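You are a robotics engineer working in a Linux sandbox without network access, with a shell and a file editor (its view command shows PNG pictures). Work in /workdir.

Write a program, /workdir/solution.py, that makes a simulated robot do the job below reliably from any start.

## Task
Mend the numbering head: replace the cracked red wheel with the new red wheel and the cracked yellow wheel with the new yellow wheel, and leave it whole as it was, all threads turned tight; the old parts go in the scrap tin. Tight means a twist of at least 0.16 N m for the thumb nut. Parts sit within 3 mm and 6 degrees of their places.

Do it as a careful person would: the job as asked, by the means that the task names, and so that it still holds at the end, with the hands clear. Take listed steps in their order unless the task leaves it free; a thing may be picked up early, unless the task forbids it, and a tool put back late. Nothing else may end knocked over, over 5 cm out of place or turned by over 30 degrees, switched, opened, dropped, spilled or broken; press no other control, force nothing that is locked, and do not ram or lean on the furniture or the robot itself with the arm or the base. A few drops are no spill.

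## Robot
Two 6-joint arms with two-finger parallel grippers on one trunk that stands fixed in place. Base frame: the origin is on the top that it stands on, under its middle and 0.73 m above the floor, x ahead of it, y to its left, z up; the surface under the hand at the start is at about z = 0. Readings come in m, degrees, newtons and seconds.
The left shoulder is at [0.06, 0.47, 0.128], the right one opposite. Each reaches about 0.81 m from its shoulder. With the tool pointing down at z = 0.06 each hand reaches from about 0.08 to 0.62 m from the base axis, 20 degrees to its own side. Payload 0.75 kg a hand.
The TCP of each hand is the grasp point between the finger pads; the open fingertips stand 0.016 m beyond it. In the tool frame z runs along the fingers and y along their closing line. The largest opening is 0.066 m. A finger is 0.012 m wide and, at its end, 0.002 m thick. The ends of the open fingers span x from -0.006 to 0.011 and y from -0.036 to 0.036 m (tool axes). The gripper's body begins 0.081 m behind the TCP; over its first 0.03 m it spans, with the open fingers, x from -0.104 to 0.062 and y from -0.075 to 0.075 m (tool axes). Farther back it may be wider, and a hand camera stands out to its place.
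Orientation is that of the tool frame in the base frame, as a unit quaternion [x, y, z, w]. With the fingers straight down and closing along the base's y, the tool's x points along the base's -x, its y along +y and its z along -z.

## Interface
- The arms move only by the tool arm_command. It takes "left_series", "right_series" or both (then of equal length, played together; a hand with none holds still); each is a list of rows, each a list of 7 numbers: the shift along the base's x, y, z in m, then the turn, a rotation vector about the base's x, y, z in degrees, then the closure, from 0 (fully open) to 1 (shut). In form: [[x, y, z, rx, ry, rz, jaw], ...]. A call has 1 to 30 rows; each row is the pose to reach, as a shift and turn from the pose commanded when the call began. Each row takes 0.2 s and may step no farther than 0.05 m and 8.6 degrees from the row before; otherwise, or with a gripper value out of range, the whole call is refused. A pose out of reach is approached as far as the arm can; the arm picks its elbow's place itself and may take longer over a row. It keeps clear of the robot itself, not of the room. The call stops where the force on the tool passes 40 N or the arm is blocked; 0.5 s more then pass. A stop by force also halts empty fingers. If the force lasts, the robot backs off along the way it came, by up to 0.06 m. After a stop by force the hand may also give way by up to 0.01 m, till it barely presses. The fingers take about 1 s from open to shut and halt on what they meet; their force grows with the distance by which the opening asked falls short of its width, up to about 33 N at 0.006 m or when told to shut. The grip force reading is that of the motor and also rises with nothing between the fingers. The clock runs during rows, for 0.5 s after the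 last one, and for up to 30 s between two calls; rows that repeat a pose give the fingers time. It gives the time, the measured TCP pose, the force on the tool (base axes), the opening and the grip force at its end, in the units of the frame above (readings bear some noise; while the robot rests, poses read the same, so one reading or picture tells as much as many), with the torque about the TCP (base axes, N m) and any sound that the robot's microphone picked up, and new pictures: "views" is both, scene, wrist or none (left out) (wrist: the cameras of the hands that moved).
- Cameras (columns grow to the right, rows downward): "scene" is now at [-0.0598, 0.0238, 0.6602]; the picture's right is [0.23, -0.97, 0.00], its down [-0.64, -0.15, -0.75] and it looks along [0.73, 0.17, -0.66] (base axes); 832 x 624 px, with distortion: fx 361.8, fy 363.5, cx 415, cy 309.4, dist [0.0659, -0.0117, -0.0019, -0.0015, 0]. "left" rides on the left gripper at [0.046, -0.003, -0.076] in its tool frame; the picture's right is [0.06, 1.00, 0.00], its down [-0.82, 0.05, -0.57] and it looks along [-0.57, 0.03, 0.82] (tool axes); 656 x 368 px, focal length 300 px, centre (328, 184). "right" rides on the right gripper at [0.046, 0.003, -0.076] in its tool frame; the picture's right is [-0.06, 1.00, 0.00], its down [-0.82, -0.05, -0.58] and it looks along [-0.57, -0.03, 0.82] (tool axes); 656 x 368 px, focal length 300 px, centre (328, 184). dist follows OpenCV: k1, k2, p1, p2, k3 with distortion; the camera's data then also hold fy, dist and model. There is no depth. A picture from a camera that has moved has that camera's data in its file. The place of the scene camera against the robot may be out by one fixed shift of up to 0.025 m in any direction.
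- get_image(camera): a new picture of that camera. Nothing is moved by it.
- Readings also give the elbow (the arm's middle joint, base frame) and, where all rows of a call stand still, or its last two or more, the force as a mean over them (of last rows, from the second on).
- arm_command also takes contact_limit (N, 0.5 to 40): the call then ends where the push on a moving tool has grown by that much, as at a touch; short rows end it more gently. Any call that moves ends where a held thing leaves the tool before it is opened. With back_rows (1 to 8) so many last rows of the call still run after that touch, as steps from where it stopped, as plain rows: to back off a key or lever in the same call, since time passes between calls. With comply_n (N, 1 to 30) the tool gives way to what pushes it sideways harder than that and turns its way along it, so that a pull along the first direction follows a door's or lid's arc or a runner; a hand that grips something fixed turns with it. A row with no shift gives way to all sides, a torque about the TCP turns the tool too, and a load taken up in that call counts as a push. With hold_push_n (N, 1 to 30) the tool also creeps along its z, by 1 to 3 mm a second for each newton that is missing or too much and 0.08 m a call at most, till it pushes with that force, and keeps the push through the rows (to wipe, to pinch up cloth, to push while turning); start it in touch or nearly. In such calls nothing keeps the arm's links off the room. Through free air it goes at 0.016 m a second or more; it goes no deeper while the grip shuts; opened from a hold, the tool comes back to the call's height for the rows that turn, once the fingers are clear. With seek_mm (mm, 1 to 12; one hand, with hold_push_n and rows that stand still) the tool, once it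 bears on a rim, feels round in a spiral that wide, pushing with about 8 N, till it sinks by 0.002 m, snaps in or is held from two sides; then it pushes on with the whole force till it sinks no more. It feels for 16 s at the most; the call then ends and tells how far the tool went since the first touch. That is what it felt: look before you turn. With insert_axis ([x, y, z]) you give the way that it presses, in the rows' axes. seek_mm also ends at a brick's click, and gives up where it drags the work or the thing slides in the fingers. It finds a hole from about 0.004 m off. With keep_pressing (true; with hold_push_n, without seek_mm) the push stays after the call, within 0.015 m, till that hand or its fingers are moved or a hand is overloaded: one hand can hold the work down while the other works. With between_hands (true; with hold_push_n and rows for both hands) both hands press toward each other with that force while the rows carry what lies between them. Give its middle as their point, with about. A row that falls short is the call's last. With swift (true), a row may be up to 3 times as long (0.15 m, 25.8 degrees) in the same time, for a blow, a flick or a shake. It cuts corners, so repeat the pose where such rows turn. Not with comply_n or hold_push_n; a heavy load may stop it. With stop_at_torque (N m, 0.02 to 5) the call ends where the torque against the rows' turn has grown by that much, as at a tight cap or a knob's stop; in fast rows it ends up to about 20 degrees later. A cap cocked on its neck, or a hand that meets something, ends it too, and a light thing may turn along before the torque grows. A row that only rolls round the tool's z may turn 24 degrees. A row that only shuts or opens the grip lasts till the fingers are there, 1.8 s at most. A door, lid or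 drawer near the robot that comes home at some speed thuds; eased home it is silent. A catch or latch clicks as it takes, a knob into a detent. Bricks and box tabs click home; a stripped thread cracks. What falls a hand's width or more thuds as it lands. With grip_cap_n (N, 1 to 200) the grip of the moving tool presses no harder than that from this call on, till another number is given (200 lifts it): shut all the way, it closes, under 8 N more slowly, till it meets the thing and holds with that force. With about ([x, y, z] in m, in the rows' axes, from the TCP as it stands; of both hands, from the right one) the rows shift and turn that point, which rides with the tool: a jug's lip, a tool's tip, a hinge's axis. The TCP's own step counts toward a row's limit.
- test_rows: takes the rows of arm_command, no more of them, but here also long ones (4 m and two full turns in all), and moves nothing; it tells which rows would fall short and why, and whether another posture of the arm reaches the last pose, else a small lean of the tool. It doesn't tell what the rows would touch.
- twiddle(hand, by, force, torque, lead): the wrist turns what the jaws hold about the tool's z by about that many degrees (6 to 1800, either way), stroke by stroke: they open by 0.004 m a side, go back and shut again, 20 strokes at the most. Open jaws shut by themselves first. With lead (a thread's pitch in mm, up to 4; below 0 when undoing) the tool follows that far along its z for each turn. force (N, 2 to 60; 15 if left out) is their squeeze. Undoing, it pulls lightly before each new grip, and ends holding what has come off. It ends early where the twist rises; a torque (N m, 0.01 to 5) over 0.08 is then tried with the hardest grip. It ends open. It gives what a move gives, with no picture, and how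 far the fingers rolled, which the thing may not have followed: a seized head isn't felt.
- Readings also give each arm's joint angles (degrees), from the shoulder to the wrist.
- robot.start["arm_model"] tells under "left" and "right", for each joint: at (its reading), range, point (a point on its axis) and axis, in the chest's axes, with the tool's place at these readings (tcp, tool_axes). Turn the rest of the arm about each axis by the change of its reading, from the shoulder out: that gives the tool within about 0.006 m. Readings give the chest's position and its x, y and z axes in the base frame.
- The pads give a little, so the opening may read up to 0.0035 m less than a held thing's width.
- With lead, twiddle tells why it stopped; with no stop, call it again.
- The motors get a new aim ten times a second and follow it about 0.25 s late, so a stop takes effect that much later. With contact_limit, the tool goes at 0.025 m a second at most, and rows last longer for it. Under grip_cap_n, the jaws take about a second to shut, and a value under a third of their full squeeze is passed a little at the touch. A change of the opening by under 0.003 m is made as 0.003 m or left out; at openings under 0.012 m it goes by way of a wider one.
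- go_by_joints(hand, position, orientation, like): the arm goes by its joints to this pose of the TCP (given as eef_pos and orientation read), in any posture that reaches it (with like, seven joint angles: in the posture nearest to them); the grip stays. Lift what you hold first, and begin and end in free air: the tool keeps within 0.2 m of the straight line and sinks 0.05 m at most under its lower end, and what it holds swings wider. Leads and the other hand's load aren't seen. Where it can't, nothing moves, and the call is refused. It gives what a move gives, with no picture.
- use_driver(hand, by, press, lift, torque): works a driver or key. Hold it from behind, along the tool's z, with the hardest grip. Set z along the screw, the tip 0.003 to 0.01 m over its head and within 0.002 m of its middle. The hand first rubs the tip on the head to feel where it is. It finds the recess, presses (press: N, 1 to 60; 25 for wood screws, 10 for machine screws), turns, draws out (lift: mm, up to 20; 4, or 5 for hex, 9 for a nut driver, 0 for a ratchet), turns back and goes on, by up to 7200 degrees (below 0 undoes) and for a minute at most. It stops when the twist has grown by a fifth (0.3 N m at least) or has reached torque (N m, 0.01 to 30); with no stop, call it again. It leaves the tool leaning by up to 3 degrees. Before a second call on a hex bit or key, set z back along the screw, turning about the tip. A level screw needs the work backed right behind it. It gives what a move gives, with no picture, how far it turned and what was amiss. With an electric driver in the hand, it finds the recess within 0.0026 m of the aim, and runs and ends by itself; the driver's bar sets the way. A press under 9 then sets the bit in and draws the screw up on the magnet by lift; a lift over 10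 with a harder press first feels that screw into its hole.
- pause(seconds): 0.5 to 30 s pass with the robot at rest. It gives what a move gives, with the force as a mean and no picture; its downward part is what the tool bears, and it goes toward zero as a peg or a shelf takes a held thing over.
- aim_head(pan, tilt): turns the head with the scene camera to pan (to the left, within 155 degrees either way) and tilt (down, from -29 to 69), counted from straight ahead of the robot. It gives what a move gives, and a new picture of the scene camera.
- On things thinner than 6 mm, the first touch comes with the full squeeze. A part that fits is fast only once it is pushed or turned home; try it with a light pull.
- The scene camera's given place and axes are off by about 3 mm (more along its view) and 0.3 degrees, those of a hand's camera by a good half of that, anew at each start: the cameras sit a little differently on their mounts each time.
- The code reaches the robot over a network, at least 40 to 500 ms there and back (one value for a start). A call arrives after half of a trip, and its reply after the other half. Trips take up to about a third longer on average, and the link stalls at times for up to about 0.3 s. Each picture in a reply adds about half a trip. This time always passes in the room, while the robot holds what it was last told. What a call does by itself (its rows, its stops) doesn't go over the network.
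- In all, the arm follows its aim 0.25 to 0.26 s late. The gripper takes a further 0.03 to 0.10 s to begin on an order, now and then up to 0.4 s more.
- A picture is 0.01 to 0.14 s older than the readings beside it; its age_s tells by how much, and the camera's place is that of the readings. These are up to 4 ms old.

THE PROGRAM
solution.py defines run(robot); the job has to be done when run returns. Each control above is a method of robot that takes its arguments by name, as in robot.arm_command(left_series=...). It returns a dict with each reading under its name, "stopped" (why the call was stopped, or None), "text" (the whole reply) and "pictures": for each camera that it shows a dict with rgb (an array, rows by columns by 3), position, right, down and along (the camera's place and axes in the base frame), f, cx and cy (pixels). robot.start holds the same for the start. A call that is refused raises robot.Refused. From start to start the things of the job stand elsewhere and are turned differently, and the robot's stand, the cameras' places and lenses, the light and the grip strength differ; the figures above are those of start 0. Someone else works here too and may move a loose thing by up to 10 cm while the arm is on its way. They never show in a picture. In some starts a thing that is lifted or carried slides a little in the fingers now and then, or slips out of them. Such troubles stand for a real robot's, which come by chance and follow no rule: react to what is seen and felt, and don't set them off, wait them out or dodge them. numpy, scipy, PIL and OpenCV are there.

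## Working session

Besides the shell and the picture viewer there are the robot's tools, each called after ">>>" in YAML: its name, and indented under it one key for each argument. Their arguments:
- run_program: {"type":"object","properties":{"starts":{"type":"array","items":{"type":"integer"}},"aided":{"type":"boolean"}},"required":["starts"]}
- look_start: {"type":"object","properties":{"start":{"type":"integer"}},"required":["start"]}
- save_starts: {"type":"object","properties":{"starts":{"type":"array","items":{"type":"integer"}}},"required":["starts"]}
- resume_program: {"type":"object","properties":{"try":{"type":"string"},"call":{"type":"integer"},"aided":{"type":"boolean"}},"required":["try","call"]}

Start 0 reads:
t: 0.0
left_eef_pos: [0.3324, 0.1189, 0.2315]
left_orientation: [0.003, 1.0, 0.01, -0.007]
left_contact_force: [-0.2, 0.5, 0.0]
left_wrist_torque: [-0.01, -0.03, -0.03]
left_gripper_width: 0.066
left_gripper_force: 0.1
left_joint angles: [52.2, 18.5, 0.0, 64.3, 0.0, 98.5, 51.8]
left_elbow: [0.153, 0.35, 0.394]
right_eef_pos: [0.3188, -0.1502, 0.2319]
right_orientation: [-0.004, 1.0, -0.007, -0.008]
right_contact_force: [-0.2, -0.5, 0.4]
right_wrist_torque: [-0.02, 0.0, 0.01]
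right_gripper_width: 0.066
right_gripper_force: 0.0
right_joint angles: [50.9, 11.1, 0.0, 75.0, 0.2, 95.2, 50.4]
right_elbow: [0.133, -0.3802, 0.411]
chest position: [-0.0001, 0.0, 0.1282]
chest axes: [[1.0, 0.0003, 0.0], [-0.0003, 1.0, 0.0], [0.0, 0.0, 1.0]]
head pan, tilt: [13.4, 41.1]
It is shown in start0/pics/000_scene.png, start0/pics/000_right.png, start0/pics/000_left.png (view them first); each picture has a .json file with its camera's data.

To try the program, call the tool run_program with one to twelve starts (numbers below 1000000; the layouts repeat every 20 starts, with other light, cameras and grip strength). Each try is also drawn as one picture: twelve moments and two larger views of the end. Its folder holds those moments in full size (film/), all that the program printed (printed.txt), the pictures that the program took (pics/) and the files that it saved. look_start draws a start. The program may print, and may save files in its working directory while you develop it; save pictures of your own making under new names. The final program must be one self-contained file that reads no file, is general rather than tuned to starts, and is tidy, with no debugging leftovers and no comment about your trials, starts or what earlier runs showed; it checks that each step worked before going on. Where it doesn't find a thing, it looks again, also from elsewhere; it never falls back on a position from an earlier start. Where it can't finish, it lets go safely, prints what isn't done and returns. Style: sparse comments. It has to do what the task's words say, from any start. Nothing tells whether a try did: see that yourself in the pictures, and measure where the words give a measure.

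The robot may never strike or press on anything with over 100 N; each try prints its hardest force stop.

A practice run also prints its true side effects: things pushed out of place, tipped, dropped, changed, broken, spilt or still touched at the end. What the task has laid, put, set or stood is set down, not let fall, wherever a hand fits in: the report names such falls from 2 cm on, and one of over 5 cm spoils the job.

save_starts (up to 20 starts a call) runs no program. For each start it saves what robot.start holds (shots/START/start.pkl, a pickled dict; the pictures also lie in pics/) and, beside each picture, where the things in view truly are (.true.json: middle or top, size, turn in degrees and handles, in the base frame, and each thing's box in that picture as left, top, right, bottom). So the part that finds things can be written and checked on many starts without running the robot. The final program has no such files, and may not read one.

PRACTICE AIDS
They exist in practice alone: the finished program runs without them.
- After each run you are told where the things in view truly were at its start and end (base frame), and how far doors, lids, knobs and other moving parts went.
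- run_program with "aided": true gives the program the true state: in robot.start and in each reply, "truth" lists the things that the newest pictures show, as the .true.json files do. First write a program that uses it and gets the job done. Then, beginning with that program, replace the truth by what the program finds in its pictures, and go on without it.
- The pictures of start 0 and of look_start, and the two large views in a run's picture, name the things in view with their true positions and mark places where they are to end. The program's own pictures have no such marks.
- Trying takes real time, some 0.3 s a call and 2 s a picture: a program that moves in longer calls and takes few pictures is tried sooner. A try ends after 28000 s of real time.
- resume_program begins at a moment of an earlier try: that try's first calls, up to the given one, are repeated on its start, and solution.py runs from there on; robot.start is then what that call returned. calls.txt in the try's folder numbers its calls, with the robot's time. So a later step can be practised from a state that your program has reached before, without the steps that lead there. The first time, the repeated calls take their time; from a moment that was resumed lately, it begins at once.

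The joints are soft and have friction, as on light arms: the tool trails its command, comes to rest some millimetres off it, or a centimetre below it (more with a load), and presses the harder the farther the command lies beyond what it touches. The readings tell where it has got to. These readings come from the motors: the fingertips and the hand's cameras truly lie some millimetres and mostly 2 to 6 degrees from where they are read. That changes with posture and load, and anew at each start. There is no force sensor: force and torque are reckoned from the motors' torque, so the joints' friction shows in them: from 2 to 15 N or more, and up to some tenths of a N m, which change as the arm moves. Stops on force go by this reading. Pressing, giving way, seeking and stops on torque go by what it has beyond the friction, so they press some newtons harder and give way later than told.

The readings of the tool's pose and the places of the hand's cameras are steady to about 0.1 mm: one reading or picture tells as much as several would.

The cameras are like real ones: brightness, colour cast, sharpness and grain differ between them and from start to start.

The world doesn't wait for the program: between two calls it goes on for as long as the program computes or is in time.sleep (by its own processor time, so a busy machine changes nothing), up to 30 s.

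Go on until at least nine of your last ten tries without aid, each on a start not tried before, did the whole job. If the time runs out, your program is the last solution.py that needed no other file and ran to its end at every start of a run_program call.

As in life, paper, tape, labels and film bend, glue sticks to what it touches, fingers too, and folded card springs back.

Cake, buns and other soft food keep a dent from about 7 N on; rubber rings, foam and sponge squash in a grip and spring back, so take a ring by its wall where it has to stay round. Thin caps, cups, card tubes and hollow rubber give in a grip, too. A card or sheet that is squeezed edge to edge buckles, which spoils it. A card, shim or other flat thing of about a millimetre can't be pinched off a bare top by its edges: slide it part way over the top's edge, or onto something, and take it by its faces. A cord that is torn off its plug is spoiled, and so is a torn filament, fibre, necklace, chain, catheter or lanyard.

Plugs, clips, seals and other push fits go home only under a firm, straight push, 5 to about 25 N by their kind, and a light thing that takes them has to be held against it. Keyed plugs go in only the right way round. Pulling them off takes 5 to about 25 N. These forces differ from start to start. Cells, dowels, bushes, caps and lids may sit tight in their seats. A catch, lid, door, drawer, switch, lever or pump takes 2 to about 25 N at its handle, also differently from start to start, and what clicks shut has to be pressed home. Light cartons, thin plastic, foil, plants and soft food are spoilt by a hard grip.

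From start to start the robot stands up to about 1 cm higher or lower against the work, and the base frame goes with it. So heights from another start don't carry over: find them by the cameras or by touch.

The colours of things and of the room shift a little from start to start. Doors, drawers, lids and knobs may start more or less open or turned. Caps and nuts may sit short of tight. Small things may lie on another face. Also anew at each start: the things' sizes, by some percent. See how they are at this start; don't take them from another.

```bash
cd /workdir; ls -laR . | head -50; for f in start0/pics/*.json; do echo $f; cat $f; echo; done; nproc; free -g; python3 -V
```

```text
.:
total 16
drwxr-xr-x  4 agent agent 4096 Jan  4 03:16 .
drwxr-xr-x 22 root  root  4096 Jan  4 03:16 ..
drwxr-xr-x  2 agent agent 4096 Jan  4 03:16 pics
drwxr-xr-x  3 agent agent 4096 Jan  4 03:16 start0

./pics:
total 8
drwxr-xr-x 2 agent agent 4096 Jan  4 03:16 .
drwxr-xr-x 4 agent agent 4096 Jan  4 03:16 ..

./start0:
total 12
drwxr-xr-x 3 agent agent 4096 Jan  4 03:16 .
drwxr-xr-x 4 agent agent 4096 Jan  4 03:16 ..
drwxr-xr-x 2 agent agent 4096 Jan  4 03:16 pics

./start0/pics:
total 1504
drwxr-xr-x 2 agent agent   4096 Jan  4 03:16 .
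drwxr-xr-x 3 agent agent   4096 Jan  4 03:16 ..
-rw-r--r-- 1 agent agent    196 Jan  1  1970 000_left.json
-rw-r--r-- 1 agent agent 357389 Jan  1  1970 000_left.png
-rw-r--r-- 1 agent agent    201 Jan  1  1970 000_right.json
-rw-r--r-- 1 agent agent 379027 Jan  1  1970 000_right.png
-rw-r--r-- 1 agent agent    278 Jan  1  1970 000_scene.json
-rw-r--r-- 1 agent agent 778194 Jan  1  1970 000_scene.png
start0/pics/000_left.json
{"position": [0.2875, 0.1143, 0.3077], "right": [-0.0539, 0.9983, 0.0201], "down": [0.8251, 0.0331, 0.564], "along": [0.5624, 0.047, -0.8256], "f": 299.5, "cx": 328.0, "cy": 184.0, "age_s": 0.047}
start0/pics/000_right.json
{"position": [0.2737, -0.1465, 0.3093], "right": [0.0503, 0.9986, -0.0137], "down": [0.8259, -0.0339, 0.5628], "along": [0.5616, -0.0397, -0.8265], "f": 299.5, "cx": 328.0, "cy": 184.0, "age_s": 0.037}
start0/pics/000_scene.json
{"position": [-0.0598, 0.0238, 0.6602], "right": [0.2316, -0.9728, 0.0], "down": [-0.6397, -0.1523, -0.7534], "along": [0.7329, 0.1745, -0.6576], "f": 361.8, "cx": 415.0, "cy": 309.4, "fy": 363.5, "dist": [0.0659, -0.0117, -0.0019, -0.0015, 0], "model": "radial", "age_s": 0.04}
2
               total        used        free      shared  buff/cache   available
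Mem:               3           0           3           0           0           3
Swap:              0           0           0
Python 3.13.15
```

View /workdir/start0/pics/000_scene.png

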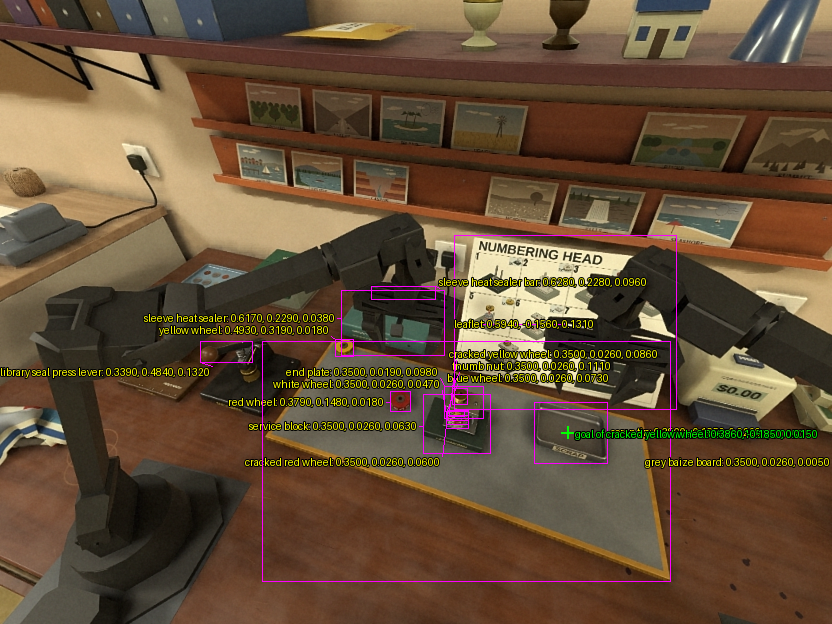

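View /workdir/start0/pics/000_right.png

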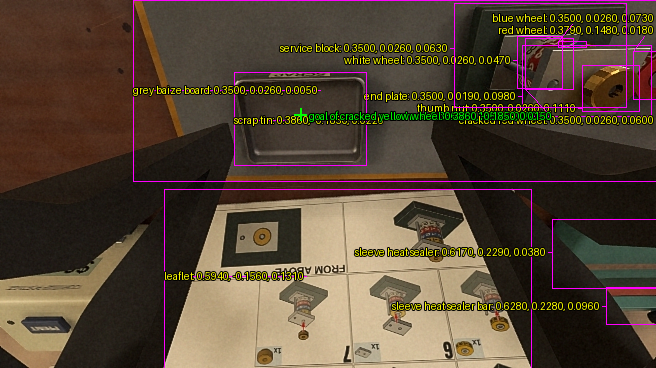

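View /workdir/start0/pics/000_left.png

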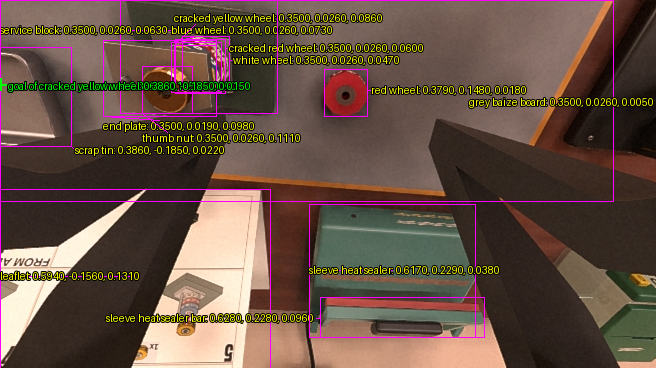

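>>> save_starts:
  starts: [0,1,2,3,4,5,6,7,8,9,10,11,12,13,14,15,16,17,18,19]

```text
shots/0: start.pkl, pics/000_scene.true.json, pics/000_right.true.json, pics/000_left.true.json
shots/1: start.pkl, pics/000_scene.true.json, pics/000_right.true.json, pics/000_left.true.json
shots/2: start.pkl, pics/000_scene.true.json, pics/000_right.true.json, pics/000_left.true.json
shots/3: start.pkl, pics/000_scene.true.json, pics/000_right.true.json, pics/000_left.true.json
shots/4: start.pkl, pics/000_scene.true.json, pics/000_right.true.json, pics/000_left.true.json
shots/5: start.pkl, pics/000_scene.true.json, pics/000_right.true.json, pics/000_left.true.json
shots/6: start.pkl, pics/000_scene.true.json, pics/000_right.true.json, pics/000_left.true.json
shots/7: start.pkl, pics/000_scene.true.json, pics/000_right.true.json, pics/000_left.true.json
shots/8: start.pkl, pics/000_scene.true.json, pics/000_right.true.json, pics/000_left.true.json
shots/9: start.pkl, pics/000_scene.true.json, pics/000_right.true.json, pics/000_left.true.json
shots/10: start.pkl, pics/000_scene.true.json, pics/000_right.true.json, pics/000_left.true.json
shots/11: start.pkl, pics/000_scene.true.json, pics/000_right.true.json, pics/000_left.true.json
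shots/12: start.pkl, pics/000_scene.true.json, pics/000_right.true.json, pics/000_left.true.json
shots/13: start.pkl, pics/000_scene.true.json, pics/000_right.true.json, pics/000_left.true.json
shots/14: start.pkl, pics/000_scene.true.json, pics/000_right.true.json, pics/000_left.true.json
shots/15: start.pkl, pics/000_scene.true.json, pics/000_right.true.json, pics/000_left.true.json
shots/16: start.pkl, pics/000_scene.true.json, pics/000_right.true.json, pics/000_left.true.json
shots/17: start.pkl, pics/000_scene.true.json, pics/000_right.true.json, pics/000_left.true.json
shots/18: start.pkl, pics/000_scene.true.json, pics/000_right.true.json, pics/000_left.true.json
shots/19: start.pkl, pics/000_scene.true.json, pics/000_right.true.json, pics/000_left.true.json
```

```bash
cd /workdir; ls -R shots/0; python3 -c "
import json,pickle
for c in ['scene','left']:
    d=json.load(open(f'shots/0/pics/000_{c}.true.json'))
    print(type(d))
    if isinstance(d,dict):
        for k,v in d.items(): print(k,v)
    else:
        for v in d: print(v)
s=pickle.load(open('shots/0/start.pkl','rb'))
for k,v in s.items():
    if k!='pictures': print(k,':',v)
for k,v in s['pictures'].items(): print(k,{a:(b if a!='rgb' else b.shape) for a,b in v.items()})
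"; pip list 2>/dev/null
```

```text
shots/0:
pics
start.pkl

shots/0/pics:
000_left.json
000_left.png
000_left.true.json
000_right.json
000_right.png
000_right.true.json
000_scene.json
000_scene.png
000_scene.true.json
<class 'dict'>
time_s 0.0
things [{'name': 'white wheel', 'centre': [0.35, 0.026, 0.047], 'size': [0.04, 0.042, 0.013], 'yaw': -95.0, 'tilt': 0, 'foot_top_z': [0.04, 0.053], 'box': [446, 415, 468, 428]}, {'name': 'red wheel', 'centre': [0.379, 0.148, 0.018], 'size': [0.04, 0.042, 0.013], 'yaw': -86.0, 'tilt': 0, 'foot_top_z': [0.011, 0.025], 'box': [390, 391, 410, 411]}, {'name': 'blue wheel', 'centre': [0.35, 0.026, 0.073], 'size': [0.04, 0.042, 0.013], 'yaw': -95.0, 'tilt': 0, 'foot_top_z': [0.066, 0.08], 'box': [447, 410, 468, 420]}, {'name': 'yellow wheel', 'centre': [0.493, 0.319, 0.018], 'size': [0.04, 0.042, 0.013], 'yaw': 40.0, 'tilt': 0, 'foot_top_z': [0.011, 0.025], 'box': [335, 339, 353, 356]}, {'name': 'end plate', 'centre': [0.35, 0.019, 0.098], 'size': [0.061, 0.044, 0.01], 'yaw': -95.0, 'tilt': 0, 'foot_top_z': [0.093, 0.103], 'box': [444, 386, 483, 418]}, {'name': 'thumb nut', 'centre': [0.35, 0.026, 0.111], 'size': [0.027, 0.026, 0.014], 'yaw': -95.0, 'tilt': 0, 'foot_top_z': [0.104, 0.118], 'box': [452, 388, 467, 404]}, {'name': 'cracked red wheel', 'centre': [0.35, 0.026, 0.06], 'size': [0.04, 0.042, 0.013], 'yaw': -95.0, 'tilt': 0, 'foot_top_z': [0.053, 0.067], 'box': [446, 411, 468, 424]}, {'name': 'cracked yellow wheel', 'centre': [0.35, 0.026, 0.086], 'size': [0.04, 0.042, 0.013], 'yaw': -95.0, 'tilt': 0, 'foot_top_z': [0.08, 0.093], 'box': [449, 410, 464, 416]}, {'name': 'scrap tin', 'top': [0.386, -0.185, 0.015], 'size': [0.111, 0.08], 'yaw': -95.0}, {'name': 'scrap tin', 'centre': [0.386, -0.185, 0.022], 'size': [0.121, 0.089, 0.022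], 'yaw': -95.0, 'tilt': 0, 'foot_top_z': [0.011, 0.033], 'box': [534, 402, 607, 463]}, {'name': 'service block', 'centre': [0.35, 0.026, 0.063], 'size': [0.115, 0.082, 0.103], 'yaw': -95.0, 'tilt': 0, 'foot_top_z': [0.011, 0.114], 'box': [423, 394, 490, 453]}, {'name': 'grey baize board', 'centre': [0.35, 0.026, 0.005], 'size': [0.692, 0.268, 0.012], 'yaw': -95.0, 'tilt': 0, 'foot_top_z': [0.0, 0.011], 'box': [262, 341, 670, 581]}, {'name': 'leaflet', 'centre': [0.594, -0.156, 0.131], 'size': [0.415, 0.19, 0.262], 'yaw': -91.0, 'tilt': 0, 'foot_top_z': [0.0, 0.262], 'box': [454, 235, 676, 409]}, {'name': 'sleeve heat sealer bar', 'centre': [0.628, 0.228, 0.096], 'handles': [[0.63, 0.228, 0.116]], 'moves': 'turns', 'axis': [-0.09, -1.0, 0.0], 'pivot': [0.69, 0.223, 0.066], 'now': -0.0, 'shut_open': [0.0, 24.0], 'box': [371, 286, 435, 299]}, {'name': 'sleeve heat sealer', 'centre': [0.617, 0.229, 0.038], 'size': [0.22, 0.175, 0.076], 'yaw': -95.0, 'tilt': 0, 'foot_top_z': [0.0, 0.076], 'box': [341, 290, 444, 355]}, {'name': 'library seal press lever', 'centre': [0.339, 0.484, 0.132], 'handles': [[0.314, 0.486, 0.167]], 'moves': 'turns', 'axis': [-0.09, -1.0, 0.0], 'pivot': [0.396, 0.479, 0.09], 'now': -0.0, 'shut_open': [0.0, 26.0], 'box': [200, 341, 252, 362]}]
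<class 'dict'>
time_s 0.0
things [{'name': 'white wheel', 'centre': [0.35, 0.026, 0.047], 'size': [0.04, 0.042, 0.013], 'yaw': -95.0, 'tilt': 0, 'foot_top_z': [0.04, 0.053], 'box': [182, 36, 229, 90]}, {'name': 'red wheel', 'centre': [0.379, 0.148, 0.018], 'size': [0.04, 0.042, 0.013], 'yaw': -86.0, 'tilt': 0, 'foot_top_z': [0.011, 0.025], 'box': [324, 69, 367, 116]}, {'name': 'blue wheel', 'centre': [0.35, 0.026, 0.073], 'size': [0.04, 0.042, 0.013], 'yaw': -95.0, 'tilt': 0, 'foot_top_z': [0.066, 0.08], 'box': [171, 42, 221, 92]}, {'name': 'yellow wheel', 'centre': [0.493, 0.319, 0.018], 'size': [0.04, 0.042, 0.013], 'yaw': 40.0, 'tilt': 0, 'foot_top_z': [0.011, 0.025]}, {'name': 'end plate', 'centre': [0.35, 0.019, 0.098], 'size': [0.061, 0.044, 0.01], 'yaw': -95.0, 'tilt': 0, 'foot_top_z': [0.093, 0.103], 'box': [103, 40, 216, 116]}, {'name': 'thumb nut', 'centre': [0.35, 0.026, 0.111], 'size': [0.027, 0.026, 0.014], 'yaw': -95.0, 'tilt': 0, 'foot_top_z': [0.104, 0.118], 'box': [142, 66, 192, 113]}, {'name': 'cracked red wheel', 'centre': [0.35, 0.026, 0.06], 'size': [0.04, 0.042, 0.013], 'yaw': -95.0, 'tilt': 0, 'foot_top_z': [0.053, 0.067], 'box': [175, 39, 225, 93]}, {'name': 'cracked yellow wheel', 'centre': [0.35, 0.026, 0.086], 'size': [0.04, 0.042, 0.013], 'yaw': -95.0, 'tilt': 0, 'foot_top_z': [0.08, 0.093], 'box': [174, 45, 216, 90]}, {'name': 'scrap tin', 'top': [0.386, -0.185, 0.015], 'size': [0.111, 0.08], 'yaw': -95.0}, {'name': 'scrap tin', 'centre': [0.386, -0.185, 0.022], 'size': [0.121, 0.089, 0.022], 'yaw': -95.0, 'tilt': 0, 'foot_top_z': [0.011, 0.033], 'box': [0, 47, 71, 146]}, {'name': 'service block', 'centre': [0.35, 0.026, 0.063], 'size': [0.115, 0.082, 0.103], 'yaw': -95.0, 'tilt': 0, 'foot_top_z': [0.011, 0.114], 'box': [120, 0, 277, 113]}, {'name':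 'grey baize board', 'centre': [0.35, 0.026, 0.005], 'size': [0.692, 0.268, 0.012], 'yaw': -95.0, 'tilt': 0, 'foot_top_z': [0.0, 0.011], 'box': [0, 0, 613, 201]}, {'name': 'leaflet', 'centre': [0.594, -0.156, 0.131], 'size': [0.415, 0.19, 0.262], 'yaw': -91.0, 'tilt': 0, 'foot_top_z': [0.0, 0.262], 'box': [0, 189, 270, 368]}, {'name': 'sleeve heat sealer bar', 'centre': [0.628, 0.228, 0.096], 'handles': [[0.63, 0.228, 0.116]], 'moves': 'turns', 'axis': [-0.09, -1.0, 0.0], 'pivot': [0.69, 0.223, 0.066], 'now': -0.0, 'shut_open': [0.0, 24.0], 'box': [320, 297, 484, 337]}, {'name': 'sleeve heat sealer', 'centre': [0.617, 0.229, 0.038], 'size': [0.22, 0.175, 0.076], 'yaw': -95.0, 'tilt': 0, 'foot_top_z': [0.0, 0.076], 'box': [309, 204, 475, 337]}, {'name': 'library seal press lever', 'centre': [0.339, 0.484, 0.132], 'handles': [[0.314, 0.486, 0.167]], 'moves': 'turns', 'axis': [-0.09, -1.0, 0.0], 'pivot': [0.396, 0.479, 0.09], 'now': -0.0, 'shut_open': [0.0, 26.0]}]
stopped : None
text : t: 0.0
left_eef_pos: [0.3324, 0.1189, 0.2315]
left_orientation: [0.003, 1.0, 0.01, -0.007]
left_contact_force: [-0.2, 0.5, 0.0]
left_wrist_torque: [-0.01, -0.03, -0.03]
left_gripper_width: 0.066
left_gripper_force: 0.1
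left_joint angles: [52.2, 18.5, 0.0, 64.3, 0.0, 98.5, 51.8]
left_elbow: [0.153, 0.35, 0.394]
right_eef_pos: [0.3188, -0.1502, 0.2319]
right_orientation: [-0.004, 1.0, -0.007, -0.008]
right_contact_force: [-0.2, -0.5, 0.4]
right_wrist_torque: [-0.02, 0.0, 0.01]
right_gripper_width: 0.066
right_gripper_force: 0.0
right_joint angles: [50.9, 11.1, 0.0, 75.0, 0.2, 95.2, 50.4]
right_elbow: [0.133, -0.3802, 0.411]
chest position: [-0.0001, 0.0, 0.1282]
chest axes: [[1.0, 0.0003, 0.0], [-0.0003, 1.0, 0.0], [0.0, 0.0, 1.0]]
head pan, tilt: [13.4, 41.1]
t : 0.0
left_eef_pos : [0.3324, 0.1189, 0.2315]
left_orientation : [0.003, 1.0, 0.01, -0.007]
left_contact_force : [-0.2, 0.5, 0.0]
left_wrist_torque : [-0.01, -0.03, -0.03]
left_gripper_width : 0.066
left_gripper_force : 0.1
left_joint angles : [52.2, 18.5, 0.0, 64.3, 0.0, 98.5, 51.8]
left_elbow : [0.153, 0.35, 0.394]
right_eef_pos : [0.3188, -0.1502, 0.2319]
right_orientation : [-0.004, 1.0, -0.007, -0.008]
right_contact_force : [-0.2, -0.5, 0.4]
right_wrist_torque : [-0.02, 0.0, 0.01]
right_gripper_width : 0.066
right_gripper_force : 0.0
right_joint angles : [50.9, 11.1, 0.0, 75.0, 0.2, 95.2, 50.4]
right_elbow : [0.133, -0.3802, 0.411]
chest position : [-0.0001, 0.0, 0.1282]
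chest axes : [[1.0, 0.0003, 0.0], [-0.0003, 1.0, 0.0], [0.0, 0.0, 1.0]]
head pan, tilt : [13.4, 41.1]
arm_model : {'left': {'at': [52.2, 18.49, 0.01, 64.35, 0.03, 98.52, 51.82], 'range': [[-175.0, 175.0], [-104.0, 70.0], [0.0, 0.0], [2.0, 178.0], [-175.0, 175.0], [-105.0, 126.0], [-175.0, 175.0]], 'point': [[0.06, 0.47, -0.048], [0.06, 0.47, 0.0], [0.06, 0.47, 0.0], [0.1529, 0.3502, 0.2657], [0.2746, 0.1934, 0.2906], [0.3354, 0.115, 0.3031], [0.3338, 0.117, 0.1984]], 'axis': [[0.0, 0.0, -1.0], [0.7901, 0.6129, 0.0], [0.0, 0.0, 0.0], [0.7901, 0.6129, 0.0], [-0.6082, 0.784, -0.1247], [0.7902, 0.6129, -0.0005], [0.0149, -0.0184, 0.9997]], 'slides': [False, False, False, False, False, False, False], 'tcp': [0.3325, 0.1187, 0.1034], 'tool_axes': [[-0.9999, 0.0057, 0.0142], [0.006, 0.9998, 0.0184], [-0.0141, 0.0184, -0.9997]]}, 'right': {'at': [50.91, 11.06, 0.0, 74.96, 0.21, 95.18, 50.35], 'range': [[-175.0, 175.0], [-104.0, 70.0], [0.0, 0.0], [2.0, 178.0], [-175.0, 175.0], [-105.0, 126.0], [-175.0, 175.0]], 'point': [[0.06, -0.47, -0.048], [0.06, -0.47, 0.0], [0.06, -0.47, 0.0], [0.1331, -0.38, 0.283], [0.2589, -0.2251, 0.2969], [0.3218, -0.1477, 0.3038], [0.3202, -0.1491, 0.1991]], 'axis': [[0.0, 0.0, 1.0], [-0.7762, 0.6305, 0.0], [0.0, 0.0, 0.0], [-0.7762, 0.6305, 0.0], [0.629, 0.7743, 0.0694], [-0.7764, 0.6303, 0.0036], [-0.016, -0.014, -0.9998]], 'slides': [False, False, False, False, False, False, False], 'tcp': [0.3187, -0.1504, 0.1041], 'tool_axes': [[-0.9998, -0.0092, 0.0153], [-0.0094, 0.9999, -0.0138], [-0.0152, -0.014, -0.9998]]}}
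scene {'position': array([-0.0598,  0.0238,  0.6602]), 'right': array([ 0.2316, -0.9728,  0.    ]), 'down': array([-0.6397, -0.1523, -0.7534]), 'along': array([ 0.7329,  0.1745, -0.6576]), 'f': 361.8, 'cx': 415.0, 'cy': 309.4, 'fy': 363.5, 'dist': array([ 0.0659, -0.0117, -0.0019, -0.0015,  0.    ]), 'model': 'radial', 'age_s': 0.04, 'rgb': (624, 832, 3)}
right {'position': array([ 0.2737, -0.1465,  0.3093]), 'right': array([ 0.0503,  0.9986, -0.0137]), 'down': array([ 0.8259, -0.0339,  0.5628]), 'along': array([ 0.5616, -0.0397, -0.8265]), 'f': 299.5, 'cx': 328.0, 'cy': 184.0, 'age_s': 0.037, 'rgb': (368, 656, 3)}
left {'position': array([0.2875, 0.1143, 0.3077]), 'right': array([-0.0539,  0.9983,  0.0201]), 'down': array([0.8251, 0.0331, 0.564 ]), 'along': array([ 0.5624,  0.047 , -0.8256]), 'f': 299.5, 'cx': 328.0, 'cy': 184.0, 'age_s': 0.047, 'rgb': (368, 656, 3)}
```

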